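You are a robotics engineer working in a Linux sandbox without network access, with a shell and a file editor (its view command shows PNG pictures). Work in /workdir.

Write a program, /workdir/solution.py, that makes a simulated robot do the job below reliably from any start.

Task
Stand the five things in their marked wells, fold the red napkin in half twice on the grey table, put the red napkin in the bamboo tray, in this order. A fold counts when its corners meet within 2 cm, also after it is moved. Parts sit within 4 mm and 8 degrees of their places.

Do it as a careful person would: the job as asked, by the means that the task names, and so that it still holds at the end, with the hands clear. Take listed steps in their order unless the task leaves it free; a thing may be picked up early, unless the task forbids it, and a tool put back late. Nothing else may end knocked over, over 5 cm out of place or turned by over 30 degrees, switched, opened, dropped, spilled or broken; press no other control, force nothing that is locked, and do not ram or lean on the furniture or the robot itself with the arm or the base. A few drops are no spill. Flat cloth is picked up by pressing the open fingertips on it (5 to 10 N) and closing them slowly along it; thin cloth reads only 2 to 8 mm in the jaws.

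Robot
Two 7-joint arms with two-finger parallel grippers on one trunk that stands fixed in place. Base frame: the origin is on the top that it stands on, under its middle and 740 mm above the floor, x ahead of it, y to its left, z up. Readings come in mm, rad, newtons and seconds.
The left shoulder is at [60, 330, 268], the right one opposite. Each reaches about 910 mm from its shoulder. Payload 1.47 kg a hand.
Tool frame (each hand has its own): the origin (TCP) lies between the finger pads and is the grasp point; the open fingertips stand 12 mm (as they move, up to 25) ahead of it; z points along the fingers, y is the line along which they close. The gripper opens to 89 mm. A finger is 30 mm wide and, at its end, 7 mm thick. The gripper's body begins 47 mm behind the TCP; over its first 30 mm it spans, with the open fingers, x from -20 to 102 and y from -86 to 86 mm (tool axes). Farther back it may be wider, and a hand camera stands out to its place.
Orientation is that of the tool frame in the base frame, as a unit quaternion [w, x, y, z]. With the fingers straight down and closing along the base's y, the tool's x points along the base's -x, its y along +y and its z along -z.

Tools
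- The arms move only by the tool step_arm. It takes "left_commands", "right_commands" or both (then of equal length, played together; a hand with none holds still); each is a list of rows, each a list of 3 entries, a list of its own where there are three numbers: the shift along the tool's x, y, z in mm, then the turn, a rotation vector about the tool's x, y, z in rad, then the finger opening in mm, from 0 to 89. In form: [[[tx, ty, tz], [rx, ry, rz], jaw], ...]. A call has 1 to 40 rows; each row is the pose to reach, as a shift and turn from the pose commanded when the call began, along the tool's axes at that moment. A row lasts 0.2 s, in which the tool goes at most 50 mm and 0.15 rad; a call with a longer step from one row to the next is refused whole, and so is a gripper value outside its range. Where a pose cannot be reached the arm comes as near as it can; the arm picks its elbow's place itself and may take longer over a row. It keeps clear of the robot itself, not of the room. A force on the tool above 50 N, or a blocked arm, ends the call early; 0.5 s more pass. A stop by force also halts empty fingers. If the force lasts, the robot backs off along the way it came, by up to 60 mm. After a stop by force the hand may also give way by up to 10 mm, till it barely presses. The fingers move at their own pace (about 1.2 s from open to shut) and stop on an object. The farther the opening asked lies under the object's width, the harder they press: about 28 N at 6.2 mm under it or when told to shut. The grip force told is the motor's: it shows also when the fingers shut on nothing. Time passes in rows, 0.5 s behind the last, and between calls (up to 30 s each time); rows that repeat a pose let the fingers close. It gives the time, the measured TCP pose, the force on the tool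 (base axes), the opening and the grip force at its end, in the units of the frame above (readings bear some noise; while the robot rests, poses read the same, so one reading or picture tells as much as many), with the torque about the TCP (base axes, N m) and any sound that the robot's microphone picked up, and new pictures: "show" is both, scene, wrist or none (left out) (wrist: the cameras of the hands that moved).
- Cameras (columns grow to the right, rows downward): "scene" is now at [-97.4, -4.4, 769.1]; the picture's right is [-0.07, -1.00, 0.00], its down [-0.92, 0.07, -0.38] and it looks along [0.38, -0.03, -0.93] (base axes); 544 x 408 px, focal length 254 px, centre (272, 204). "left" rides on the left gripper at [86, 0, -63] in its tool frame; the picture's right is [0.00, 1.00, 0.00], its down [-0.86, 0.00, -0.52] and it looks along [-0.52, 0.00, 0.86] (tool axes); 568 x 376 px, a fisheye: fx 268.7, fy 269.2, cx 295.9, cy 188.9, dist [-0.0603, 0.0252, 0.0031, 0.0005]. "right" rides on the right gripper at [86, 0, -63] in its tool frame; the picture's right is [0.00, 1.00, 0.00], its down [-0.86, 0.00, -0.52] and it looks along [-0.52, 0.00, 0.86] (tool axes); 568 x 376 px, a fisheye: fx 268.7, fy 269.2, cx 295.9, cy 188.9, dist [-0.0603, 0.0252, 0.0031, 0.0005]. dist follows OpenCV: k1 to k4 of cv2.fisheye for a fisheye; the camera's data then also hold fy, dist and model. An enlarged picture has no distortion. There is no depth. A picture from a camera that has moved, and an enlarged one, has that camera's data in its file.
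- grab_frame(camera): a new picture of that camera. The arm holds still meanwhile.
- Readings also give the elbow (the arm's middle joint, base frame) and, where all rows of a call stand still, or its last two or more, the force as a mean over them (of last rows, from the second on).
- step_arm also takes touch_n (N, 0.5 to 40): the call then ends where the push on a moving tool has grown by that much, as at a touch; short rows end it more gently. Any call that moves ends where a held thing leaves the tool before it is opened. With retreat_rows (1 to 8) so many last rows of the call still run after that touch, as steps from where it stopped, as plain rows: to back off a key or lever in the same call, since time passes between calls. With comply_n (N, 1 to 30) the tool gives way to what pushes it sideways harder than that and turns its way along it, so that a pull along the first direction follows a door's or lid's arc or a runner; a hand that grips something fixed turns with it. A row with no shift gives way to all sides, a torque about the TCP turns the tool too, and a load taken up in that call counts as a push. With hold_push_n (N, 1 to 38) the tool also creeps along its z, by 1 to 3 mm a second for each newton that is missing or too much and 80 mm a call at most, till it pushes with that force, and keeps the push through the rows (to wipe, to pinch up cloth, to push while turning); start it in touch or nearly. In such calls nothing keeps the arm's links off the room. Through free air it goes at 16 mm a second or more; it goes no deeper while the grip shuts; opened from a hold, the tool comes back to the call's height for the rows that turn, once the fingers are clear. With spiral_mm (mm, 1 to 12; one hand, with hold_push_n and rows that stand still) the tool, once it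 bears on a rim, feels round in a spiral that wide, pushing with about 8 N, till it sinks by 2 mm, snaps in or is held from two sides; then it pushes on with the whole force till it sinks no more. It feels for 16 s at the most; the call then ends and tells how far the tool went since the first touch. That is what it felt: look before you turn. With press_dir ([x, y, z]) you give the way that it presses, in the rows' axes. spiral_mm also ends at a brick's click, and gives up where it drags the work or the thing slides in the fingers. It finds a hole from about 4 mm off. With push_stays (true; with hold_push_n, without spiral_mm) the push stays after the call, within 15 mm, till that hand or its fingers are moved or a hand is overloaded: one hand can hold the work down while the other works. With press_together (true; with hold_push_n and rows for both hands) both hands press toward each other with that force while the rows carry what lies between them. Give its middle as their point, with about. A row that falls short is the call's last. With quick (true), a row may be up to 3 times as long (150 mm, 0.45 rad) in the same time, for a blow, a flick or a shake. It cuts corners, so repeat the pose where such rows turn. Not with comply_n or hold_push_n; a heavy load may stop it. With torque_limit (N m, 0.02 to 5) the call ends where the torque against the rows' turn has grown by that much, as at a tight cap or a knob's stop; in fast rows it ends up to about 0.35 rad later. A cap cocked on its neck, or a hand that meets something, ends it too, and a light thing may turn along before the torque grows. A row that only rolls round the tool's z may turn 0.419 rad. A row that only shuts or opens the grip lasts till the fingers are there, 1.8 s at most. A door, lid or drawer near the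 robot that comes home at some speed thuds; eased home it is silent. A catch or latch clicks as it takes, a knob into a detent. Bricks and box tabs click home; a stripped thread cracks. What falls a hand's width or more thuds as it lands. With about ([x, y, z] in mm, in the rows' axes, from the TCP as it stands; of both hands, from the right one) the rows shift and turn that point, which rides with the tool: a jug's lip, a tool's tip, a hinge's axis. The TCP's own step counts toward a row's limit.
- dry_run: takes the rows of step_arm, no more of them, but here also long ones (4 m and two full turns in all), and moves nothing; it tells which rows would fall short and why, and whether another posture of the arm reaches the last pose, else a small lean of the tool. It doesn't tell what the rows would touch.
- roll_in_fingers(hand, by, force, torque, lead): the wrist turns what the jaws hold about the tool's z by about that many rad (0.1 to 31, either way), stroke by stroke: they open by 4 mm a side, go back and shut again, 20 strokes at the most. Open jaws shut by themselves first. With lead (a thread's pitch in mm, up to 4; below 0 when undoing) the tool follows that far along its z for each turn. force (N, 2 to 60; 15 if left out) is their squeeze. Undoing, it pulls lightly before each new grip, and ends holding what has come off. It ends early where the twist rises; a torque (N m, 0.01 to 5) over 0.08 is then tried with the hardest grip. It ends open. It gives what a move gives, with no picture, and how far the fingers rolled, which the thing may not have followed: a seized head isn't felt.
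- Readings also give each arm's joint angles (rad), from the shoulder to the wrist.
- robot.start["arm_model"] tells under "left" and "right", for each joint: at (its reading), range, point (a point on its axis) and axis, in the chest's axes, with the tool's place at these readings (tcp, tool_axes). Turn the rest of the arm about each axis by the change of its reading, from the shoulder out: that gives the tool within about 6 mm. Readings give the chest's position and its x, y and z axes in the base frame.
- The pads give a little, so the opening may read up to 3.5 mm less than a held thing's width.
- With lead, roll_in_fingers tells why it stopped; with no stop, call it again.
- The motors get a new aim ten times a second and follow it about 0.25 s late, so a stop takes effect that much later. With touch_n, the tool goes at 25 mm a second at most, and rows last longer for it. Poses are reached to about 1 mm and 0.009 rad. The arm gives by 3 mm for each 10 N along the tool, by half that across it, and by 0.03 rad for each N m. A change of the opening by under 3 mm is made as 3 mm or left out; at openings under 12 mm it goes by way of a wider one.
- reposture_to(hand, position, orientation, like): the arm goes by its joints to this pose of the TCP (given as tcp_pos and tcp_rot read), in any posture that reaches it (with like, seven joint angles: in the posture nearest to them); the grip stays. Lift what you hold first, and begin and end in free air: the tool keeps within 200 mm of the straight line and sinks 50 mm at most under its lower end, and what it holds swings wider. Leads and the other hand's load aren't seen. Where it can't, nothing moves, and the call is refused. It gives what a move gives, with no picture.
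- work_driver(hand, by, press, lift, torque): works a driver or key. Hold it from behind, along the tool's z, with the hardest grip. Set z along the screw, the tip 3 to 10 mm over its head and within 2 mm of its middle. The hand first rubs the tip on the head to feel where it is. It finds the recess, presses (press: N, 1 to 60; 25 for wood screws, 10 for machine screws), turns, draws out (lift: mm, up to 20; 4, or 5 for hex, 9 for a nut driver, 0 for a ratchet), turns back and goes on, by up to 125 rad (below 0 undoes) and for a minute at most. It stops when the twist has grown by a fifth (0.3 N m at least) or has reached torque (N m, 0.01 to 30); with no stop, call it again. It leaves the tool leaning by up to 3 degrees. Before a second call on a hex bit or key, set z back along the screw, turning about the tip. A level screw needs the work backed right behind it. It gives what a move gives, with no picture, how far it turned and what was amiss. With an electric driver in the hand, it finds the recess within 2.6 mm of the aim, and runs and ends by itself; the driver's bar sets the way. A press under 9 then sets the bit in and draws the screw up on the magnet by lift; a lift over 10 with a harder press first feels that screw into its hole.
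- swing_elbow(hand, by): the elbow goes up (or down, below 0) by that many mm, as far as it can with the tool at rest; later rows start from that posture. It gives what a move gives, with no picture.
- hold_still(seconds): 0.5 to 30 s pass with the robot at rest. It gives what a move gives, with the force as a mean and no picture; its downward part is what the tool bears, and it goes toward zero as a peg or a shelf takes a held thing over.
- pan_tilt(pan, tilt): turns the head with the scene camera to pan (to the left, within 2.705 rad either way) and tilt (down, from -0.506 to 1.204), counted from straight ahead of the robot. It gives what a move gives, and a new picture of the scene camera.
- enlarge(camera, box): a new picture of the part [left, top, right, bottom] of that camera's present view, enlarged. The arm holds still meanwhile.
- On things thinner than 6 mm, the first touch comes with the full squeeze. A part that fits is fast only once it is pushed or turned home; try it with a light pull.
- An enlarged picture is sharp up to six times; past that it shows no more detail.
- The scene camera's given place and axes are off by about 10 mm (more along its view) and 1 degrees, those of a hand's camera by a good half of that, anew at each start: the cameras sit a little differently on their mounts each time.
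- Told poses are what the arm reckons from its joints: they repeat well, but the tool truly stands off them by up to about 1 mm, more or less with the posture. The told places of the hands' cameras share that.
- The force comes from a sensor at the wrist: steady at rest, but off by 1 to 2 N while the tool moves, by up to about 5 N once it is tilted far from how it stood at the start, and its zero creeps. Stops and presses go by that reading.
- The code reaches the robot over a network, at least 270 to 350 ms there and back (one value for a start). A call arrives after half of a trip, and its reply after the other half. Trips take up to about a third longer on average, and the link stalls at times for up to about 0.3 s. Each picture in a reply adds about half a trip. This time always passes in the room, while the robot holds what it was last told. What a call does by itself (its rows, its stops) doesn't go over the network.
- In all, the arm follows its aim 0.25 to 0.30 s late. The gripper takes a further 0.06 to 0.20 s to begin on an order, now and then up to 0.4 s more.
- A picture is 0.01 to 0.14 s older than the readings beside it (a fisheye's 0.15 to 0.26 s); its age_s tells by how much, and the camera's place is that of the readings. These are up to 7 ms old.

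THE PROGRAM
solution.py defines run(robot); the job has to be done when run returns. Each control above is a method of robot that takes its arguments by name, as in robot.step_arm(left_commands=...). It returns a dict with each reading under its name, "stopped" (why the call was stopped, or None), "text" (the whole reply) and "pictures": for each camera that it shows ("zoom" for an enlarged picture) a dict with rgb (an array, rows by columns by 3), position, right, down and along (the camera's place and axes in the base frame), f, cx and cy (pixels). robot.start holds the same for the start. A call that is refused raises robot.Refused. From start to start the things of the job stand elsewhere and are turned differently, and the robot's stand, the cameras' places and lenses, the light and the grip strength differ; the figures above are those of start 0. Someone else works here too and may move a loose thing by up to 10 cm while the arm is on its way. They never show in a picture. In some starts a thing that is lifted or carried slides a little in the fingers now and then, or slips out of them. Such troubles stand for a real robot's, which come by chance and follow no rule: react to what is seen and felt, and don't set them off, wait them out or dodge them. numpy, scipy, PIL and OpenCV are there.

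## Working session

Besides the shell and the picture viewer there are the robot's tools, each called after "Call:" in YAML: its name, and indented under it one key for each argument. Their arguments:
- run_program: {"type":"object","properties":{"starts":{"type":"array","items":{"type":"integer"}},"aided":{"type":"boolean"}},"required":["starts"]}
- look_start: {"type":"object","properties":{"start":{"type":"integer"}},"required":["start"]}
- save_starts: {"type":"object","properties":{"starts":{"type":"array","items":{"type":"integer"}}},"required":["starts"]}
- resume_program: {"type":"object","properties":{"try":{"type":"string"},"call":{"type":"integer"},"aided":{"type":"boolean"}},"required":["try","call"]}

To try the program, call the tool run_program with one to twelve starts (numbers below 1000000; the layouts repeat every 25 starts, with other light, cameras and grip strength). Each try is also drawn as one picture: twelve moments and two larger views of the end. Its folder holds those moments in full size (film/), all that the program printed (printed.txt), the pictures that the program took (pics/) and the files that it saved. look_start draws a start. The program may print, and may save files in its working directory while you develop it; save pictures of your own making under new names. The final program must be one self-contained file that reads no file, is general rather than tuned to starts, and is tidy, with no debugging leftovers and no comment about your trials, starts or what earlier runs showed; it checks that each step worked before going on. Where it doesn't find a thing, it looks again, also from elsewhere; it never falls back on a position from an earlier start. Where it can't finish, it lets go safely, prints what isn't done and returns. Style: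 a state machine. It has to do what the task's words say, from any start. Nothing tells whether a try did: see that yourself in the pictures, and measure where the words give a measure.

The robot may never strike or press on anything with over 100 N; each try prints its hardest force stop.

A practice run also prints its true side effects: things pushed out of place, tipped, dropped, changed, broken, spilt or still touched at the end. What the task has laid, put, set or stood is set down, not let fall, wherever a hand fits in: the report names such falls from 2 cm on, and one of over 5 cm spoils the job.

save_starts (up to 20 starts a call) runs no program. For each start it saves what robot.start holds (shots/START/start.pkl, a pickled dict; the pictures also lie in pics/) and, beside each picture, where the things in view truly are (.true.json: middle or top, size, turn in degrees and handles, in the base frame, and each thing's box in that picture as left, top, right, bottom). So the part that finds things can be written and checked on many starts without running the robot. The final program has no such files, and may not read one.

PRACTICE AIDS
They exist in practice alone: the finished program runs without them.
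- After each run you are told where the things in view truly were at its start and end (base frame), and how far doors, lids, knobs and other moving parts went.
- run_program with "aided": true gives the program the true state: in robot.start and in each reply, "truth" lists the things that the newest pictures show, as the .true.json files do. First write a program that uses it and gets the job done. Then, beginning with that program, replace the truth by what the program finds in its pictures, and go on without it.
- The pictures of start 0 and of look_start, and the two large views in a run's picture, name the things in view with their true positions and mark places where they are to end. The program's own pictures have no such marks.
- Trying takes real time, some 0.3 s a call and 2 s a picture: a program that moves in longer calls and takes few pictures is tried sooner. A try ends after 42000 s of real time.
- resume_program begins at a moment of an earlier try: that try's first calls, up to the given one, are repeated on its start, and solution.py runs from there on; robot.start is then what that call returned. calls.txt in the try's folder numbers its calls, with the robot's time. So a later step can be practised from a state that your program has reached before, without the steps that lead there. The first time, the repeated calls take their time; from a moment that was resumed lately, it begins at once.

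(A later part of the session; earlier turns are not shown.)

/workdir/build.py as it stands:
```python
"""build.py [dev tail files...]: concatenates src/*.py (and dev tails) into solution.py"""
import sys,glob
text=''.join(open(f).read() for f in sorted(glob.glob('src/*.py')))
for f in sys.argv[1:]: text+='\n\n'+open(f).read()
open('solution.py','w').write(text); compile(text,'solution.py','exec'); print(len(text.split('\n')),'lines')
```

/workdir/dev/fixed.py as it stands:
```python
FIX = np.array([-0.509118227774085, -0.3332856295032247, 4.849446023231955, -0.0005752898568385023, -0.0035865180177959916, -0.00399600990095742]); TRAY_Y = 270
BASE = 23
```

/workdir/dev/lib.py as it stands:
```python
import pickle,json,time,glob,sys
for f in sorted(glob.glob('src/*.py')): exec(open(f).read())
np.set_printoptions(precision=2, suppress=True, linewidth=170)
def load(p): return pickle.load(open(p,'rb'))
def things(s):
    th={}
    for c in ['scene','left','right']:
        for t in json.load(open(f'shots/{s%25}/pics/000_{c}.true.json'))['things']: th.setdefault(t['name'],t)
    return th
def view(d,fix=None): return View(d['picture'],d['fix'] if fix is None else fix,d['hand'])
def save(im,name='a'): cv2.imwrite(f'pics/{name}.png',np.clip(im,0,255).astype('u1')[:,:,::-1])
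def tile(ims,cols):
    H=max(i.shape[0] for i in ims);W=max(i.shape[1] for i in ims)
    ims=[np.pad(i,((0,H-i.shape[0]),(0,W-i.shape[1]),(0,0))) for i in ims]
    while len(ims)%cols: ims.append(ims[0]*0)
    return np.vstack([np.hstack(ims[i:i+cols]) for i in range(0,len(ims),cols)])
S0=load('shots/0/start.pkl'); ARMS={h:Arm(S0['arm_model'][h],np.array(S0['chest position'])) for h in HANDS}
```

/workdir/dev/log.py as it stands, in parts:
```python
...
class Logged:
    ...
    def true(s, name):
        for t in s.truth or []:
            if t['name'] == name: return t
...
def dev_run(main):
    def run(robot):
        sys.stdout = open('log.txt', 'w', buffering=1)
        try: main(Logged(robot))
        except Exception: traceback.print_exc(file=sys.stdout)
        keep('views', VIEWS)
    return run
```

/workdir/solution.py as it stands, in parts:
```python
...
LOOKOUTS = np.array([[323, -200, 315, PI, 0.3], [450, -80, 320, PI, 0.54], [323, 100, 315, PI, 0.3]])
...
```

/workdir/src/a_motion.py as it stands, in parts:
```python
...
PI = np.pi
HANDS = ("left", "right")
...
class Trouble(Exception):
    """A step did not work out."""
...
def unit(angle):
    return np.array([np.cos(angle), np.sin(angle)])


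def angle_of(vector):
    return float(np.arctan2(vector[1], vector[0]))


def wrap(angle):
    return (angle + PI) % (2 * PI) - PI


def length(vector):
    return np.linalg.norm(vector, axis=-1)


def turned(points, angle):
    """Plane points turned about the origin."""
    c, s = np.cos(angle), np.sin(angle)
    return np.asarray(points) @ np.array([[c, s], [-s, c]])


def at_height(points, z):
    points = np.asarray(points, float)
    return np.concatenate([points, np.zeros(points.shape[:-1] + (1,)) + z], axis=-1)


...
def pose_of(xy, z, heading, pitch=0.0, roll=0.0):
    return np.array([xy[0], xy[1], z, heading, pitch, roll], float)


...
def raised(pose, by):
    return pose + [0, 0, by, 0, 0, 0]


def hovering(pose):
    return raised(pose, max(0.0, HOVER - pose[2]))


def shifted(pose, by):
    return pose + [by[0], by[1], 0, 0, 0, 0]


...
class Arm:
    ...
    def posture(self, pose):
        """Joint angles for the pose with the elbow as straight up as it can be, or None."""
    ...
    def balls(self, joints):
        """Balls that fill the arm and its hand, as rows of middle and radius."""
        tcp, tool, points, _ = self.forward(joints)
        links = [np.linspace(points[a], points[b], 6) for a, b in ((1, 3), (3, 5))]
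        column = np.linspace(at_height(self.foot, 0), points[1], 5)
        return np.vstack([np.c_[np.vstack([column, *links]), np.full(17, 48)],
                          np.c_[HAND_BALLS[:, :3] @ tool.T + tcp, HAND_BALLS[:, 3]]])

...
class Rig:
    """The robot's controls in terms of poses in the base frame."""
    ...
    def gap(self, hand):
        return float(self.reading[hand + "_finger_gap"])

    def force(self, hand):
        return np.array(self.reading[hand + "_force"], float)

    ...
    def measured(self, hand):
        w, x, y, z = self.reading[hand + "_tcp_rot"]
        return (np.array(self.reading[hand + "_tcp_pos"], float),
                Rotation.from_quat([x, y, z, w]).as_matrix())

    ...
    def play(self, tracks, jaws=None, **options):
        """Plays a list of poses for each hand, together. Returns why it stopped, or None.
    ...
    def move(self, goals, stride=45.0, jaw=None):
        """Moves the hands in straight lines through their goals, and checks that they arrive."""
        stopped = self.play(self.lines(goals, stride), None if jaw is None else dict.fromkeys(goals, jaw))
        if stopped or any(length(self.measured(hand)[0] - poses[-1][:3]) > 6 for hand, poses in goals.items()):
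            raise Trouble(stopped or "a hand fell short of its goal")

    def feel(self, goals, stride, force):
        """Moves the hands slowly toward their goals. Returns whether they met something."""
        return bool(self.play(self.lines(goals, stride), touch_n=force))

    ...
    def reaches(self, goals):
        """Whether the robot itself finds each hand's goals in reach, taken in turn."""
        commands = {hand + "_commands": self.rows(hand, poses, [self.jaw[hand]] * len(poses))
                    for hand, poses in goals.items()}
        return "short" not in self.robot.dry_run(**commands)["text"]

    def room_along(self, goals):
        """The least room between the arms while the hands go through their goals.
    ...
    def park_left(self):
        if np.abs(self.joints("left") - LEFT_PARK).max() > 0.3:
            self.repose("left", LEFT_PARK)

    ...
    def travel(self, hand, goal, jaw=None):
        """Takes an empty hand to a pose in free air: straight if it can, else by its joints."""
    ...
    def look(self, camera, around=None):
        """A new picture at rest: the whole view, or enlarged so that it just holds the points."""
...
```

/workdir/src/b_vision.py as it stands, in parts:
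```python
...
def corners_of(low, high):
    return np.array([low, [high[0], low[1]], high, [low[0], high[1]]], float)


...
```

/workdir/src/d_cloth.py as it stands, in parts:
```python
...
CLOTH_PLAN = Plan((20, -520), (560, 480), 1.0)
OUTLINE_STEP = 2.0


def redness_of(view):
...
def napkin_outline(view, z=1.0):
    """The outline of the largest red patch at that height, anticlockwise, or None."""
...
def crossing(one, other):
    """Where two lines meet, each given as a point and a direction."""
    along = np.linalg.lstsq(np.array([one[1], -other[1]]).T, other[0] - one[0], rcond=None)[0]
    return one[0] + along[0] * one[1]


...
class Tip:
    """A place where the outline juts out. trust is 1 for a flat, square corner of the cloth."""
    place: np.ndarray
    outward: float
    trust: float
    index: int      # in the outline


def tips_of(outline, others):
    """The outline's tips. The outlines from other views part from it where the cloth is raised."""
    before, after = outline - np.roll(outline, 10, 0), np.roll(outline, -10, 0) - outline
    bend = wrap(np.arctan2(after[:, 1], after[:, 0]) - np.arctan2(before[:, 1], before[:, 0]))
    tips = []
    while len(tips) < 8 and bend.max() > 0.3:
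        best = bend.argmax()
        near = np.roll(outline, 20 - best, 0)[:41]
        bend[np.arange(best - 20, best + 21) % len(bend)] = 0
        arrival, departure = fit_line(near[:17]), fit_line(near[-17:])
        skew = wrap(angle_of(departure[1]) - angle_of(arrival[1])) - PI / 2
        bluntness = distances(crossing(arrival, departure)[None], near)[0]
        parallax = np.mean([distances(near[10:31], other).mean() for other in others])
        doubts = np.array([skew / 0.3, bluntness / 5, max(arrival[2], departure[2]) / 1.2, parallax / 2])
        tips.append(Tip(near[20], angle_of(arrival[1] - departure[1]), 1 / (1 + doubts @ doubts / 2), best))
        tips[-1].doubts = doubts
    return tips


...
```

View /workdir/start0/pics/000_scene.png

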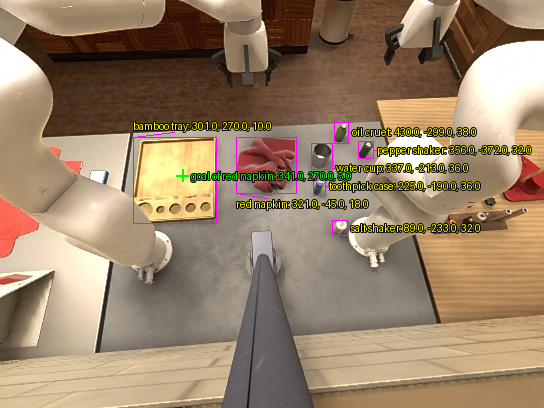

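```bash
cd /workdir; ls runs; python3 - <<'E'
import json
for s in range(0,25):
    th={}
    for c in ['scene','left','right']:
        try:
            for t in json.load(open(f'shots/{s}/pics/000_{c}.true.json'))['things']: th.setdefault(t['name'],t)
        except Exception as e: pass
    n=th.get('red napkin')
    if s==0: print(n)
    if n: print(s,[[int(v) for v in c] for c in n['own_corners']],n['lies_open'],n['top_z'])
E
cat dev/mont.py dev/t9.py dev/t10.py
```

```text
002_start1
004_start0
005_start0
006_start10
006_start15
006_start3
006_start7
007_start3
008_start7
009_start0
009_start1
009_start3
010_start15
011_start0
011_start11
011_start12
011_start14
011_start19
011_start2
011_start20
011_start22
011_start23
011_start24
011_start5
011_start8
012_start0
012_start14
012_start22
012_start5
013_start0
014_start0
014_start14
014_start22
014_start23
014_start5
014_start8
015_start0
015_start22
016_start5
017_start5
018_start5
019_start0
019_start1
019_start11
019_start13
019_start2
019_start4
019_start6
019_start9
020_start0
021_start0
022_start0
023_start0
024_start0
{'name': 'red napkin', 'centre': [321.0, -45.0, 18.0], 'corners': [[440.0, 3.0, 11.0], [289.0, 75.0, 1.0], [240.0, -80.0, 1.0], [430.0, -140.0, 3.0]], 'top_z': 53.0, 'own_corners': [[302.0, -93.0, 1.0], [224.0, -34.0, 17.0], [289.0, 75.0, 1.0], [430.0, -140.0, 3.0]], 'lies_open': 0.32, 'box': [236, 137, 296, 193]}
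0 [[302, -93, 1], [224, -34, 17], [289, 75, 1], [430, -140, 3]] 0.32 53.0
1 [[257, -121, 1], [161, -75, 22], [219, 52, 1], [417, -102, 1]] 0.37 56.0
2 [[309, -138, 1], [192, -49, 37], [224, 13, 1], [421, -91, 1]] 0.32 52.0
3 [[294, -97, 1], [199, -58, 10], [226, 35, 1], [438, -57, 1]] 0.32 54.0
4 [[304, -132, 1], [221, -126, 17], [270, 28, 1], [414, -113, 1]] 0.33 55.0
5 [[216, -39, 1], [161, 62, 30], [245, 92, 1], [302, -74, 1]] 0.28 53.0
6 [[253, -73, 1], [168, -18, 22], [262, 68, 1], [386, -140, 1]] 0.35 53.0
7 [[255, -86, 1], [198, 1, 20], [290, 53, 1], [357, -121, 1]] 0.31 48.0
8 [[212, -80, 1], [140, -20, 19], [221, 57, 1], [342, -143, 1]] 0.31 57.0
9 [[245, -89, 5], [171, -16, 19], [210, 87, 1], [431, -29, 1]] 0.36 54.0
10 [[254, -73, 1], [199, -15, 1], [258, 69, 1], [338, -150, 1]] 0.31 53.0
11 [[250, -168, 1], [146, -79, 30], [213, 8, 1], [392, -174, 4]] 0.33 55.0
12 [[273, -86, 1], [205, -13, 8], [288, 46, 1], [377, -157, 1]] 0.3 48.0
13 [[226, -95, 1], [147, -51, 20], [232, 50, 1], [335, -126, 1]] 0.31 52.0
14 [[218, -178, 1], [135, -112, 23], [194, -50, 1], [373, -195, 1]] 0.32 61.0
15 [[247, -151, 1], [180, -69, 16], [289, 33, 1], [349, -169, 1]] 0.31 59.0
16 [[302, -73, 1], [213, -13, 23], [289, 76, 1], [450, -89, 4]] 0.3 58.0
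17 [[287, -110, 1], [208, -35, 29], [278, 32, 1], [426, -142, 1]] 0.32 55.0
18 [[300, -71, 1], [216, -1, 23], [323, 92, 1], [412, -85, 1]] 0.33 58.0
19 [[243, -77, 1], [164, -22, 23], [229, 43, 1], [378, -119, 1]] 0.31 54.0
20 [[264, -87, 1], [178, -21, 21], [260, 77, 1], [402, -99, 3]] 0.3 51.0
21 [[213, -80, 1], [125, -11, 14], [199, 67, 1], [368, -92, 5]] 0.31 57.0
22 [[270, -63, 5], [202, -6, 20], [284, 93, 1], [478, -70, 2]] 0.38 53.0
23 [[278, -77, 9], [198, -43, 15], [246, 83, 1], [485, -54, 1]] 0.38 52.0
24 [[207, -115, 1], [141, -62, 20], [229, 50, 1], [355, -157, 1]] 0.36 52.0
import sys,cv2,numpy as np,glob,os
# usage: mont.py rundir cols name...
d=sys.argv[1]; cols=int(sys.argv[2]); names=sys.argv[3:]
fs=[]
for n in names: fs+=sorted(glob.glob(f'{d}/{n}.png') or glob.glob(f'{d}/pics/{n}.png'))
W=min(568,1800//cols); H=int(W*0.75)
t=[]
for f in fs:
    im=cv2.imread(f); k=min(W/im.shape[1],H/im.shape[0]); im=cv2.resize(im,None,fx=k,fy=k,interpolation=cv2.INTER_AREA)
    o=np.zeros((H,W,3),np.uint8); o[:im.shape[0],:im.shape[1]]=im[:H,:W]; cv2.putText(o,os.path.basename(f)[:-4],(3,14),0,0.5,(0,255,0),1); t.append(o)
while len(t)%cols: t.append(np.zeros((H,W,3),np.uint8))
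cv2.imwrite('/workdir/pics/m.png',np.vstack([np.hstack(t[i:i+cols]) for i in range(0,len(t),cols)]))
# plan pictures of napkin surveys: t9.py run_start... 
exec(open('dev/lib.py').read())
P=Plan((120,-360),(520,120),1.35)
def surveys(run):
    V=[d for d in load(f'runs/{run}/views.pkl') if d['tag']=='survey_napkin']
    return [V[i:i+3] for i in range(0,len(V)-2,3)]
def truth_of(d): return [t for t in d['truth'] if t['name']=='red napkin'][0]
def draw(S,k=1):
    vs=[view(d) for d in S]; os_=[napkin_outline(v) for v in vs]
    im=np.ascontiguousarray(P.draw(vs[k],vs[k].rgb,1.0)[::-1,::-1])*1.25
    px=lambda p:tuple(int(a) for a in (np.array(im.shape[1::-1])-1-P.pixel_of(p[:2])))
    for i,c in enumerate(truth_of(S[k])['own_corners']):
        cv2.circle(im,px(np.array(c)),3,(0,255,0),1); cv2.putText(im,str(i),px(np.array(c)+[-4,-4,0]),0,0.4,(0,255,0),1)
    for t in tips_of(os_[1],os_[::2]):
        cv2.putText(im,'%d'%(t.trust*100),px(t.place+14*unit(t.outward)+[-4,8]),0,0.38,(255,255,0),1)
    return im
if __name__=='__main__':
    ims=[]
    for run in sys.argv[1:]:
        row=[draw(S) for S in surveys(run)][:5]; ims+=row+[row[0]*0]*(5-len(row))
    save(tile(ims,5))
exec(open('dev/lib.py').read())
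import os
src=open('dev/t9.py').read(); exec(src[src.index('P=Plan'):src.index("if __name__")])
D=[]
for run in sorted(os.path.basename(d) for a in sys.argv[1:] for d in glob.glob(f'runs/{a}_start*')):
    for k,S in enumerate(surveys(run)):
        o=[napkin_outline(view(d)) for d in S]; t=truth_of(S[1]); D.append((run,k,o,np.array(t['own_corners']),t['lies_open']))
pickle.dump(D,open('dev/outl.pkl','wb'))
print(np.array([np.sqrt(area_of(d[2][1])/d[4]) for d in D]).round())
rows=[]
for run,k,o,c,_ in D:
    for t in tips_of(o[1],o[::2]):
        d=length(c[:,:2]-t.place); rows.append((d.min(),*(t.doubts*[17.2,5,1.2,2]),t.trust))
R=np.array(rows)
print('true'); print(R[R[:,0]<13].round(1)[np.argsort(R[R[:,0]<13][:,1])].tolist())
F=R[R[:,0]>30]; print('false sharp'); print(F[(F[:,1]>-25)&(F[:,2]<12)].round(1).tolist())
```

```bash
cd /workdir; python3 dev/t9.py 019_start1 019_start2 019_start4 019_start6; cat runs/024_start0/log.txt | cut -c1-200
```

```text
   TRUE [[302, -93, 1], [224, -34, 17], [289, 75, 1], [430, -140, 3]] 0.32 top 53.0 sides [136.  99. 128. 257.]
{'left': array([311.34,  55.64,  33.  ,   4.62,   0.  ]), 'right': array([ 408.15, -122.93,   33.  ,    4.57,    0.  ])}
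   now [[302, -93, 1], [224, -35, 18], [301, 70, 0], [427, -130, 1]] 0.3 top 52.0 sides [130.  99. 131. 236.]
      left corner 2 in tool [-14.  13.  26.] gap 4.0 [ 0.6 -0.3  1.7]
      right corner 3 in tool [  5. -18.  26.] gap 1.6 [-0.4 -0.1  0.7]
   now [[431, 49, 8], [196, -43, 80], [152, 22, 322], [448, 57, 311]] 0.1 top 338.0 sides [304. 262. 254. 298.]
      left corner 2 in tool [-23.  14.  27.] gap 1.6 [ 2.3 -0.7  0. ]
      right corner 3 in tool [-11. -21.  38.] gap 1.6 [-2.3  0.  -0.5]
   now [[429, 59, 19], [200, -75, 1], [154, -256, 1], [445, -225, 13]] 0.69 top 31.0 sides [285. 266. 187. 293.]
      left corner 2 in tool [-26.  12.  31.] gap 1.6 [ 1.8 -0.2  1.8]
      right corner 3 in tool [-12. -20.  21.] gap 1.6 [-0.3  0.4  2.9]
   TRUE [[432, 62, 1], [200, -75, 1], [150, -238, 1], [452, -236, 28]] 0.75 top 28.0 sides [300. 269. 170. 303.]
Traceback (most recent call last):
  File "solution.py", line 1295, in run
    try: main(Logged(robot))
         ~~~~^^^^^^^^^^^^^^^
  File "solution.py", line 1337, in main
    tips = [corner_tip(o, c[i]) for i in pair]
            ~~~~~~~~~~^^^^^^^^^
  File "solution.py", line 1319, in corner_tip
    i = length(o - c[:2]).argmin(); near = np.roll(o, 20 - i, 0)[:41]
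               ~~^~~~~~~
TypeError: unsupported operand type(s) for -: 'NoneType' and 'float'
```

View /workdir/pics/a.png

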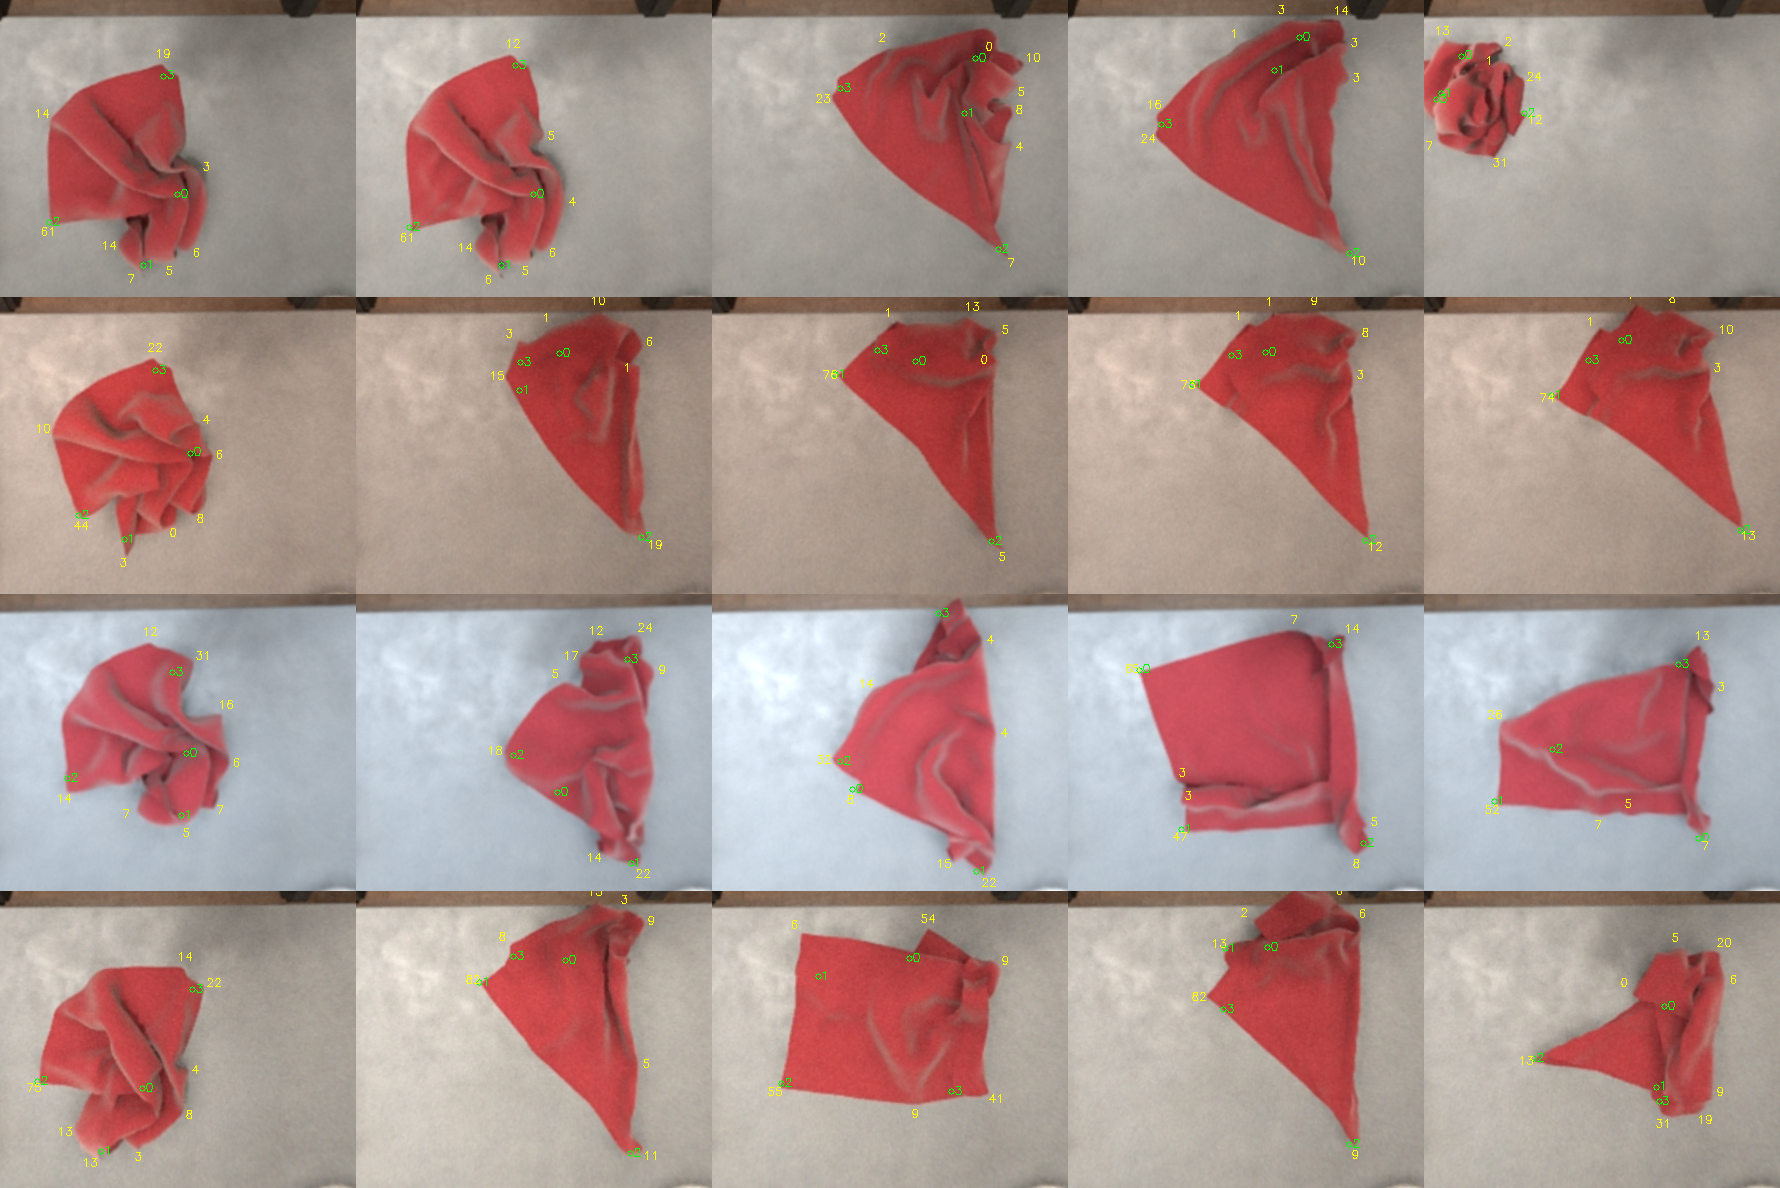

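```bash
cd /workdir; cp -r src dev/src_old; cat > src/e_hands.py <<'E'


# ---------------------------------------------------------------- handling cloth

ON_TABLE = 25.5         # the TCP's height when shut fingertips rest on the table
OVER_CLOTH = 33.0
PINCH_OPENING = 32.0
PINCH_FORCE = 7.0
STRIP_X = 318.0         # the middle of the strip along y on which the napkin is spread

# A stage is a dict with a pose for each hand that takes part in a move.


def goals_of(*stages):
    return {hand: [stage[hand] for stage in stages] for hand in stages[0]}


def middle_of(stage):
    return np.mean([pose[:2] for pose in stage.values()], axis=0)


def span_of(stage):
    """From the right hand to the left one; zero if only one takes part."""
    poses = list(stage.values())
    return poses[0][:2] - poses[-1][:2]


def widened(stage, apart):
    """The stage with the hands that far apart."""
    middle, scale = middle_of(stage), apart / max(length(span_of(stage)), 1.0)
    return {hand: shifted(pose, (pose[:2] - middle) * (scale - 1)) for hand, pose in stage.items()}


@dataclass
class Course:
    """How hanging cloth is laid out: the hands drag it along way, sinking, until they are at end."""
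    end: np.ndarray
    way: float
    drop: float         # how far the cloth hangs below the fingertips
    heading: float      # of the hands, or the opposite of it
    leans: tuple        # of the fingers toward the trailing cloth, at the start and at the end
    floor: float = 0.0

    def leaning(self, xy, z, heading, lean):
        return pose_of(xy, z, heading, *(-lean * unit(self.way - heading)))

    def lifting(self, pinches, apart):
        """Stages from the pinches up, and round until the cloth hangs across the course's start."""
        middle, start = middle_of(pinches), self.end - (self.drop + 45) * unit(self.way)
        turn = 0.0
        if len(pinches) == 2:
            across = PI / 4 + (self.way + PI / 4) % PI
            turn = across - PI / 2 - wrap(angle_of(span_of(pinches)) - PI / 2)
        top, stages = self.floor + self.drop + 48, []
        for share, rise in ((0, 0.2), (0.15, 0.45), (0.45, 0.7), (0.8, 0.9), (1, 1)):
            stages.append({hand: self.leaning(
                middle + share * (start - middle) + turned(pose[:2] - middle, share * turn),
                pose[2] + rise * (top - pose[2]),
                pose[3] + share * (turn + wrap(2 * (self.heading - pose[3] - turn)) / 2),
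                share * self.leans[0]) for hand, pose in widened(pinches, apart).items()})
        return stages

    def laying(self, hanging):
        """Stages from hanging, down and along, so that the cloth trails behind the hands."""
        drop, run = self.drop, self.drop + 45
        return [{hand: self.leaning(pose[:2] + ahead * unit(self.way), self.floor + z, pose[3],
                                    np.interp(ahead, (0, run), self.leans)) for hand, pose in hanging.items()}
                for ahead, z in ((0, drop + 48), (20, drop + 24), (70, drop - 5), (run - 25, 55), (run, 37))]


@dataclass
class Handling:
    """A plan for pinching the cloth, lifting it and laying it out anew."""
    pinches: dict
    course: Course
    apart: float        # the hands, while they lift
    widest: float       # and at the most, when they have pulled the cloth taut

    def stages(self):
        lifting = self.course.lifting(self.pinches, self.apart)
        return [{hand: hovering(pose) for hand, pose in self.pinches.items()}, self.pinches,
                *lifting, *self.course.laying(widened(lifting[-1], self.widest))]

    def turned_hands(self):
        """The same plan for each way round that the hands can be."""
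        for turns in product((0, PI), repeat=len(self.pinches)):
            yield replace(self, pinches={hand: pose + [0, 0, 0, turn, 0, 0]
                                         for (hand, pose), turn in zip(self.pinches.items(), turns)})


def roomiest(rig, plans):
    """Those ways to carry out the plans that the arms can follow, the roomiest first."""
    plans = [way for plan in plans for way in plan.turned_hands()]
    rooms = [rig.room_along(goals_of(*plan.stages())) for plan in plans]
    return [plans[i] for i in np.argsort(rooms)[::-1] if rooms[i] > 5]


def corner_pinch(tip, side):
    """A pinch at a tip that closes along the edge that leaves it (side 1) or comes to it (-1)."""
    along = tip.edges[side]
    inward = along + side * PI / 2
    return pose_of(tip.place + 23 * unit(along) + 14 * unit(inward), OVER_CLOTH, inward)


def spreading(pinches, side, limit):
    """Lays the cloth along the strip, toward side of y, and keeps it short of y = limit."""
    end = limit - 20 if side > 0 else limit - 330
    course = Course(np.array([STRIP_X, end]), side * PI / 2, SIDE - 30, PI / 2, (0.33, 0.0))
    return Handling(pinches, course, min(length(span_of(pinches)) - 20, 215), SIDE - 50)


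def spreadings(first, second, limit):
    """Plans for spreading the cloth, same face up, by two tips in their order on the outline."""
    one, other = corner_pinch(first, 1), corner_pinch(second, -1)
    return [spreading({"left": one, "right": other}, -1, limit),
            spreading({"left": other, "right": one}, 1, limit)]


def halvings(ends, drop, courses):
    """Plans for lifting the cloth by the line between two places on its edges, so that it hangs doubled."""
    along = angle_of(ends[1] - ends[0])
    poses = [pose_of(end + side * 16 * unit(along), OVER_CLOTH, along) for end, side in zip(ends, (1, -1))]
    apart = length(poses[0][:2] - poses[1][:2]) - 3
    return [Handling(dict(zip(HANDS, order)), Course(np.array(end), way, drop, way + PI / 2, (0.0, 0.5)), apart, apart)
            for order in (poses, poses[::-1]) for end, way in courses]


def take_up_position(rig, plans):
    """Brings the hands over the pinches of the first plan that the robot can carry out."""
    for plan in islice(plans, 10):
        stages = plan.stages()
        try:
            rig.park_left()
            rig.travel("right", stages[0].get("right", LOOKOUTS[0]), PINCH_OPENING)
            if "left" in stages[0]:
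                rig.travel("left", stages[0]["left"], PINCH_OPENING)
        except Trouble:
            continue
        if rig.reaches(goals_of(*stages)):
            return plan
    raise Trouble("there is no way to take hold of the napkin")


def pinch_cloth(rig, pinches, opening=PINCH_OPENING):
    """Presses the open fingertips on the cloth and shuts them along it."""
    rig.move(goals_of({hand: raised(pose, 25) for hand, pose in pinches.items()}, pinches), 35, opening)
    openings = [opening] * 6 + list(np.linspace(opening, 0, 10)) + [0] * 2
    rig.play({hand: [rig.pose(hand)] * len(openings) for hand in pinches},
             dict.fromkeys(pinches, openings), hold_push_n=PINCH_FORCE)


def holds_cloth(rig, hand):
    return 0.8 < rig.gap(hand) < 16


def carry_cloth(rig, stages, stride):
    rig.move(goals_of(*stages), stride)
    for hand in stages[0]:
        if not holds_cloth(rig, hand):
            raise Trouble(f"the {hand} hand does not hold the napkin")


def smooth_out(rig, hands):
    """Undoes corner pinches: the fingers open pressed on the cloth, the outer one drawing the corner out."""
    stage = {hand: rig.pose(hand) for hand in hands}
    apart = length(span_of(stage))
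    openings = np.r_[np.zeros(7), np.linspace(0, 36, 10), 36, 36]
    stages = [widened(stage, apart + opening * 1.1) for opening in openings]
    rig.play(goals_of(*stages), dict.fromkeys(hands, openings), hold_push_n=4)


def lift_off(rig, hands):
    rig.move({hand: [raised(rig.pose(hand), 30), hovering(rig.pose(hand)) * [1, 1, 1, 1, 0, 0]] for hand in hands}, 35)
E
python3 - <<'E'
import re
s=open('src/d_cloth.py').read()
s=s.replace('OUTLINE_STEP = 2.0\n','OUTLINE_STEP = 2.0\nSIDE = 332.0            # of the open napkin\n')
s=s.replace('''    outward: float
    trust: float
    index: int      # in the outline
''','''    edges: dict     # the ways in which the outline runs on (1) and back (-1) from it
    trust: float
    index: int      # in the outline
''')
s=s.replace('''        tips.append(Tip(near[20], angle_of(arrival[1] - departure[1]), 1 / (1 + doubts @ doubts / 2), best))
''','''        place = crossing(arrival, departure) if bluntness < 6 else near[20]
        edges = {1: angle_of(departure[1]), -1: angle_of(-arrival[1])}
        tips.append(Tip(place, edges, 1 / (1 + doubts @ doubts / 2), best))
''')
open('src/d_cloth.py','w').write(s)
E
cat > dev/k4.py <<'E'
def true_nap(rig, what):
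    t = rig.robot.true('red napkin'); c = np.array(t['own_corners'])
    print('  ', what, c.astype(int).tolist(), t['lies_open'], 'top', t['top_z'], 'sides', length(c - np.roll(c, -1, 0)).round(), 'call', rig.robot.n, 't', rig.reading['clock']); return c
def look_nap(rig):
    rig.park_left(); rig.travel('right', LOOKOUTS[1], 89)
    v = rig.look('right'); o = napkin_outline(v)
    rig.look('right', at_height(corners_of((140, -300), (500, 110)), 0))
    return o, true_nap(rig, 'TRUE')
def in_hand(rig, hands, cams=('scene',)):
    for c in cams: rig.robot.grab_frame(camera=c)
    c = true_nap(rig, 'now')
    for h in hands:
        p, ax = rig.measured(h); i = length(c - p).argmin(); print('   -', h, p.round(), 'corner', i, 'in tool', (ax.T @ (c[i] - p)).round(), 'gap', rig.gap(h), rig.force(h))
def true_pair(o, c, pair):
    tips = tips_of(o, [o]); a, b = [min(tips, key=lambda t: length(t.place - c[i, :2])) for i in pair]
    if (b.index - a.index) % len(o) > len(o) / 2: a, b = b, a
    print('   tips', a.place, b.place, 'arc', (b.index - a.index) % len(o) * 2, a.edges, b.edges); return a, b
def do_spread(rig, a, b, limit=110):
    plan = take_up_position(rig, roomiest(rig, spreadings(a, b, limit))); print('  ', plan.pinches, plan.course.way)
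    todo = dict(plan.pinches)
    for opening in (32, 40, 50):
        pinch_cloth(rig, todo, opening); in_hand(rig, HANDS)
        todo = {h: p for h, p in todo.items() if not 0.8 < rig.gap(h) < 8}
        if not todo: break
    stages = plan.course.lifting(plan.pinches, plan.apart); carry_cloth(rig, stages, 45)
    rig.feel(goals_of(widened(stages[-1], plan.widest + 12)), 4, 3); in_hand(rig, HANDS, ('left', 'right', 'scene'))
    hanging = widened(stages[-1], length(span_of({h: rig.pose(h) for h in HANDS})) - 6)
    carry_cloth(rig, plan.course.laying(hanging), 35); in_hand(rig, HANDS, ('left', 'right'))
    smooth_out(rig, HANDS); in_hand(rig, HANDS, ('left', 'right'))
    lift_off(rig, HANDS)
E
cat > dev/m.py <<'E'
def main(robot):
    rig = Rig(robot); rig.fix['right'] = FIX; rig.tag = 'nap'
    for pair in ((2, 3), (0, 1)):
        o, c = look_nap(rig); do_spread(rig, *true_pair(o, c, pair))
    look_nap(rig)
run = dev_run(main)
E
cat > dev/t11.py <<'E'
exec(open('dev/lib.py').read())
class R: start=S0
rig=Rig(R)
def tip(p,on,back): return Tip(np.array(p,float),{1:on,-1:back},1,0)
for name,(a,b) in dict(minus=(tip((152,-257),0,PI/2),tip((484,-257),PI/2,PI)),plus=(tip((484,75),PI,-PI/2),tip((152,75),-PI/2,0)),init=(tip((430,-140),1.6,PI),tip((289,75),-PI/2,0))).items():
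  for limit in (110,66):
    t=time.time()
    print(name,limit,[[round(rig.room_along(goals_of(*w.stages())),0) for w in p.turned_hands()] for p in spreadings(a,b,limit)],round(time.time()-t,1))
E
python3 dev/t11.py
```

```text
minus 110 [[np.float64(38.0), np.float64(38.0), np.float64(36.0), np.float64(36.0)], [-inf, -inf, -inf, -inf]] 0.4
minus 66 [[np.float64(34.0), np.float64(34.0), np.float64(34.0), np.float64(34.0)], [-inf, -inf, -inf, -inf]] 0.4
plus 110 [[-inf, -inf, -inf, -inf], [np.float64(-1.0), np.float64(-1.0), np.float64(-1.0), np.float64(-1.0)]] 0.4
plus 66 [[-inf, -inf, -inf, -inf], [np.float64(-0.0), np.float64(-0.0), np.float64(-0.0), np.float64(-0.0)]] 0.4
init 110 [[np.float64(-37.0), np.float64(-37.0), np.float64(-37.0), np.float64(-37.0)], [-inf, np.float64(-1.0), -inf, np.float64(-1.0)]] 0.3
init 66 [[np.float64(-37.0), np.float64(-37.0), np.float64(-37.0), np.float64(-37.0)], [-inf, np.float64(-14.0), -inf, np.float64(-14.0)]] 0.3
```

```bash
cd /workdir; cat >> dev/t11.py <<'E'
def detail(plan):
    for st in plan.stages():
        j={h:rig.arms[h].posture(p) for h,p in st.items()}
        if any(v is None for v in j.values()): print({h:(p.round(1).tolist(),j[h] is None) for h,p in st.items()}); continue
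        one,other=(rig.arms[h].balls(j[h]) for h in HANDS)
        D=length(one[:, None, :3] - other[:, :3]) - one[:, 3:] - other[:, 3]
        print([p.round(1).tolist() for p in st.values()],round(D.min()),np.unravel_index(D.argmin(),D.shape))
a,b=tip((484,75),PI,-PI/2),tip((152,75),-PI/2,0)
detail(spreadings(a,b,110)[1])
a,b=tip((430,-140),1.6,PI),tip((289,75),-PI/2,0)
detail(spreadings(a,b,110)[1])
E
python3 dev/t11.py | tail -24 | sed 's/np.int64//g'
```

```text
[[175.0, 61.0, 170.0, -1.6, 0.0, 0.0], [461.0, 61.0, 170.0, 4.7, 0.0, 0.0]] 131 ((22), (15))
[[175.0, 61.0, 33.0, -1.6, 0.0, 0.0], [461.0, 61.0, 33.0, 4.7, 0.0, 0.0]] 142 ((22), (15))
[[210.5, 61.0, 96.4, -1.6, 0.0, -0.0], [425.5, 61.0, 96.4, 4.7, 0.0, 0.0]] 88 ((22), (16))
[[210.5, 13.3, 175.6, -1.6, 0.0, -0.0], [425.5, 13.3, 175.6, 4.7, 0.0, 0.0]] 80 ((22), (15))
[[210.5, -82.1, 254.9, -1.6, 0.1, -0.0], [425.5, -82.1, 254.9, 4.7, 0.1, 0.0]] 59 ((22), (15))
[[210.5, -193.4, 318.3, -1.6, 0.3, -0.0], [425.5, -193.4, 318.3, 4.7, 0.3, 0.0]] 22 ((22), (14))
[[210.5, -257.0, 350.0, -1.6, 0.3, -0.0], [425.5, -257.0, 350.0, 4.7, 0.3, 0.0]] -7 ((22), (14))
[[177.0, -257.0, 350.0, -1.6, 0.3, -0.0], [459.0, -257.0, 350.0, 4.7, 0.3, 0.0]] 4 ((22), (13))
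[[177.0, -237.0, 326.0, -1.6, 0.3, -0.0], [459.0, -237.0, 326.0, 4.7, 0.3, 0.0]] 21 ((22), (13))
[[177.0, -187.0, 297.0, -1.6, 0.3, -0.0], [459.0, -187.0, 297.0, 4.7, 0.3, 0.0]] 51 ((22), (13))
[[177.0, 65.0, 55.0, -1.6, 0.0, -0.0], [459.0, 65.0, 55.0, 4.7, 0.0, 0.0]] 139 ((22), (15))
[[177.0, 90.0, 37.0, -1.6, 0.0, -0.0], [459.0, 90.0, 37.0, 4.7, 0.0, 0.0]] 142 ((22), (15))
[[312.0, 61.0, 170.0, -1.6, 0.0, 0.0], [415.3, -117.4, 170.0, 3.2, 0.0, 0.0]] 43 ((20), (20))
[[312.0, 61.0, 33.0, -1.6, 0.0, 0.0], [415.3, -117.4, 33.0, 3.2, 0.0, 0.0]] 44 ((20), (20))
[[317.0, 52.3, 96.4, -1.6, 0.0, -0.0], [410.3, -108.8, 96.4, 3.2, 0.0, 0.0]] 24 ((20), (20))
[[298.1, 9.7, 175.6, -1.6, 0.0, -0.0], [415.5, -134.8, 175.6, 3.4, 0.0, 0.0]] 33 ((20), (20))
[[265.0, -80.5, 254.9, -1.6, 0.1, -0.0], [421.2, -181.8, 254.9, 3.9, 0.1, 0.1]] 58 ((20), (20))
[[236.1, -191.9, 318.3, -1.6, 0.3, -0.0], [418.2, -230.6, 318.3, 4.4, 0.3, 0.1]] 25 ((22), (15))
[[224.9, -257.0, 350.0, -1.6, 0.3, -0.0], [411.1, -257.0, 350.0, 4.7, 0.3, 0.0]] -6 ((22), (14))
[[177.0, -257.0, 350.0, -1.6, 0.3, -0.0], [459.0, -257.0, 350.0, 4.7, 0.3, 0.0]] 4 ((22), (13))
[[177.0, -237.0, 326.0, -1.6, 0.3, -0.0], [459.0, -237.0, 326.0, 4.7, 0.3, 0.0]] 21 ((22), (13))
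[[177.0, -187.0, 297.0, -1.6, 0.3, -0.0], [459.0, -187.0, 297.0, 4.7, 0.3, 0.0]] 51 ((22), (13))
[[177.0, 65.0, 55.0, -1.6, 0.0, -0.0], [459.0, 65.0, 55.0, 4.7, 0.0, 0.0]] 139 ((22), (15))
[[177.0, 90.0, 37.0, -1.6, 0.0, -0.0], [459.0, 90.0, 37.0, 4.7, 0.0, 0.0]] 142 ((22), (15))
```

```bash
cd /workdir; python3 - <<'E'
s=open('src/e_hands.py').read()
s=s.replace('''    leans: tuple        # of the fingers toward the trailing cloth, at the start and at the end
    floor: float = 0.0

    def leaning(self, xy, z, heading, lean):
        return pose_of(xy, z, heading, *(-lean * unit(self.way - heading)))
''','''    lean: float = 0.0   # of the fingers toward the trailing cloth, at the end
    floor: float = 0.0

    def leaning(self, hand, xy, z, heading, lean=0.0):
        """A hand's pose; far from its shoulder, the fingers also swing away from that."""
        reach = np.r_[xy, z + 247] - SHOULDERS[hand]
        swing = max(0.0, length(reach) - 600) / 230 * unit(angle_of(reach)) - lean * unit(self.way)
        return pose_of(xy, z, heading, *turned(swing, -heading))
''')
s=s.replace('''self.leaning(
                middle + share''','''self.leaning(
                hand, middle + share''')
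s=s.replace(''' / 2),
                share * self.leans[0]) for hand''',''' / 2))
                for hand''')
s=s.replace('''self.leaning(pose[:2] + ahead * unit(self.way), self.floor + z, pose[3],
                                    np.interp(ahead, (0, run), self.leans))''','''self.leaning(hand, pose[:2] + ahead * unit(self.way), self.floor + z, pose[3],
                                    self.lean * ahead / run)''')
s=s.replace("PI / 2, (0.33, 0.0))","PI / 2)").replace("(0.0, 0.5))","0.5)")
s=s.replace("# A stage is",'SHOULDERS = {"left": (60, 330, 268), "right": (60, -330, 268)}\n\n# A stage is')
s=s.replace("end = limit - 20 if side > 0 else limit - 330","end = limit if side > 0 else limit - 340")
open('src/e_hands.py','w').write(s)
E
cat >> dev/t11.py <<'E'
a,b=tip((484,75),PI,-PI/2),tip((152,75),-PI/2,0)
detail(spreadings(a,b,110)[0])
E
python3 dev/t11.py | sed 's/np.int64//g;s/np.float64//g' | sed -n '1,6p;31,50p'
```

```text
minus 110 [[(40.0), (40.0), (36.0), (36.0)], [-inf, -inf, -inf, -inf]] 0.4
minus 66 [[(29.0), (29.0), (29.0), (29.0)], [-inf, -inf, -inf, -inf]] 0.4
plus 110 [[-inf, -inf, -inf, -inf], [(23.0), (23.0), (23.0), (23.0)]] 0.5
plus 66 [[-inf, -inf, -inf, -inf], [(31.0), (31.0), (31.0), (31.0)]] 0.5
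init 110 [[(-37.0), (-37.0), (-37.0), (-37.0)], [-inf, (35.0), -inf, (35.0)]] 0.3
init 66 [[(-37.0), (-37.0), (-37.0), (-37.0)], [-inf, (41.0), -inf, (41.0)]] 0.3
[[461.0, 61.0, 170.0, 4.7, 0.0, 0.0], [175.0, 61.0, 170.0, -1.6, 0.0, 0.0]] 107 ((14), (22))
[[461.0, 61.0, 33.0, 4.7, 0.0, 0.0], [175.0, 61.0, 33.0, -1.6, 0.0, 0.0]] 130 ((15), (22))
[[425.5, 61.0, 96.4, 4.7, 0.0, 0.0], [210.5, 61.0, 96.4, -1.6, 0.0, 0.0]] 76 ((15), (22))
[[413.8, 118.2, 175.6, 5.2, 0.0, 0.0], [222.2, 20.6, 175.6, -1.1, 0.0, 0.0]] 95 ((18), (19))
[[334.8, 192.4, 254.9, 6.1, 0.0, 0.0], [301.2, -20.0, 254.9, -0.2, 0.0, 0.0]] 95 ((18), (19))
[[231.0, 169.0, 318.3, 7.2, 0.0, 0.0], [405.0, 42.6, 318.3, 0.9, 0.0, 0.0]] 95 ((18), (19))
[[210.5, 117.0, 350.0, 7.9, 0.0, 0.0], [425.5, 117.0, 350.0, 1.6, 0.2, -0.2]] 74 ((22), (16))
[[177.0, 117.0, 350.0, 7.9, 0.0, 0.0], [459.0, 117.0, 350.0, 1.6, 0.3, -0.2]] 117 ((22), (16))
[[177.0, 97.0, 326.0, 7.9, 0.0, 0.0], [459.0, 97.0, 326.0, 1.6, 0.2, -0.2]] 114 ((22), (15))
[[177.0, 47.0, 297.0, 7.9, 0.0, 0.0], [459.0, 47.0, 297.0, 1.6, 0.0, -0.0]] 110 ((22), (14))
[[177.0, -205.0, 55.0, 7.9, 0.0, 0.0], [459.0, -205.0, 55.0, 1.6, 0.0, 0.0]] 75 ((19), (2))
[[177.0, -230.0, 37.0, 7.9, 0.0, 0.0], [459.0, -230.0, 37.0, 1.6, 0.0, 0.0]] 56 ((19), (1))
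```

```bash
cd /workdir; python3 build.py dev/log.py dev/fixed.py dev/k4.py dev/m.py
```

```text
1401 lines
```

Call:
resume_program:
  try: "015_start0"
  call: 200
  aided: true

```text
start 0: the program ran to its end; ended at 483 s after 61 calls; force stops 0; side effects: none; picture: runs/025_start0/film.png
truly, at the start (base frame, mm): salt shaker middle [89.0, -233.0, 32.0], turned -155.0 degrees; pepper shaker middle [356.0, -372.0, 32.0], turned -31.0 degrees; oil cruet middle [430.0, -299.0, 38.0], turned -31.0 degrees; toothpick case middle [225.0, -190.0, 36.0], turned 85.0 degrees; water cup middle [337.0, -213.0, 36.0], turned -119.0 degrees; red napkin middle [321.0, -45.0, 18.0], its own corners [[302.0, -93.0, 1.0], [224.0, -34.0, 17.0], [289.0, 75.0, 1.0], [430.0, -140.0, 3.0]], 32% lying open; grey table top [153.0, -15.0, 0.0], turned -90.0 degrees; taste tray top [341.0, 270.0, 5.0], turned 90.0 degrees; hand grip middle [285.0, -560.0, 6.0], turned 90.0 degrees; bamboo tray middle [301.0, 270.0, 10.0], turned 90.0 degrees; seed catcher middle [285.0, -655.0, 10.0], turned 90.0 degrees; cap nut middle [195.0, -555.0, 9.0], turned -90.0 degrees
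truly, at the end (base frame, mm): salt shaker middle [188.0, 170.0, 37.0], turned 92.0 degrees; pepper shaker middle [188.0, 216.0, 37.0], turned 9.0 degrees; oil cruet middle [187.0, 265.0, 43.0], turned -28.0 degrees; toothpick case middle [188.0, 309.0, 41.0], turned 60.0 degrees; water cup middle [188.0, 360.0, 41.0], turned -108.0 degrees; red napkin middle [319.0, -92.0, 2.0], its own corners [[432.0, -240.0, 1.0], [158.0, -256.0, 1.0], [158.0, 71.0, 1.0], [488.0, 63.0, 1.0]], 93% lying open; grey table top [153.0, -15.0, 0.0], turned -90.0 degrees; taste tray top [340.0, 270.0, 5.0], turned 90.0 degrees; red mailer left inner wall middle [345.0, 624.0, 2.0], turned to 0.0 degrees (shut 90.0, open 0.0); red mailer left wall top middle [345.0, 657.0, 2.0], turned to 0.0 degrees (shut 90.0, open 0.0); red mailer left outer wall middle [345.0, 691.0, 2.0], turned to -0.0 degrees (shut 90.0, open 0.0); red mailer left front ear middle [426.0, 702.0, 2.0], turned to -0.0 degrees (shut 90.0, open 0.0); sea salt tin middle [301.0, 525.0, 9.0], turned 176.0 degrees; red mailer left back ear middle [263.0, 702.0, 2.0], turned to 0.0 degrees (shut 90.0, open 0.0); red mailer middle [345.0, 810.0, 2.0], turned 90.0 degrees; red mailer front wall middle [427.0, 810.0, 2.0], turned to 0.0 degrees (shut 90.0, open 0.0)
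truly, parts that move: red mailer left inner wall turns from 90 (shut) to 0 (open) degrees: 0 at the start, 0 to 0 on the way, 0 at the end; red mailer left wall top turns from 90 (shut) to 0 (open) degrees: 0 at the start, 0 to 0 on the way, 0 at the end; red mailer left outer wall turns from 90 (shut) to 0 (open) degrees: -0 at the start, -0 to -0 on the way, -0 at the end; red mailer left front ear turns from 90 (shut) to 0 (open) degrees: -0 at the start, -0 to -0 on the way, -0 at the end; red mailer left back ear turns from 90 (shut) to 0 (open) degrees: 0 at the start, 0 to 0 on the way, 0 at the end; red mailer front wall turns from 90 (shut) to 0 (open) degrees: 0 at the start, 0 to 0 on the way, 0 at the end; red mailer left lid wing turns from 90 (shut) to 0 (open) degrees: 0 at the start, 0 to 0 on the way, 0 at the end; red mailer lid turns from 90 (shut) to 0 (open) degrees: -0 at the start, -0 to -0 on the way, -0 at the end
```

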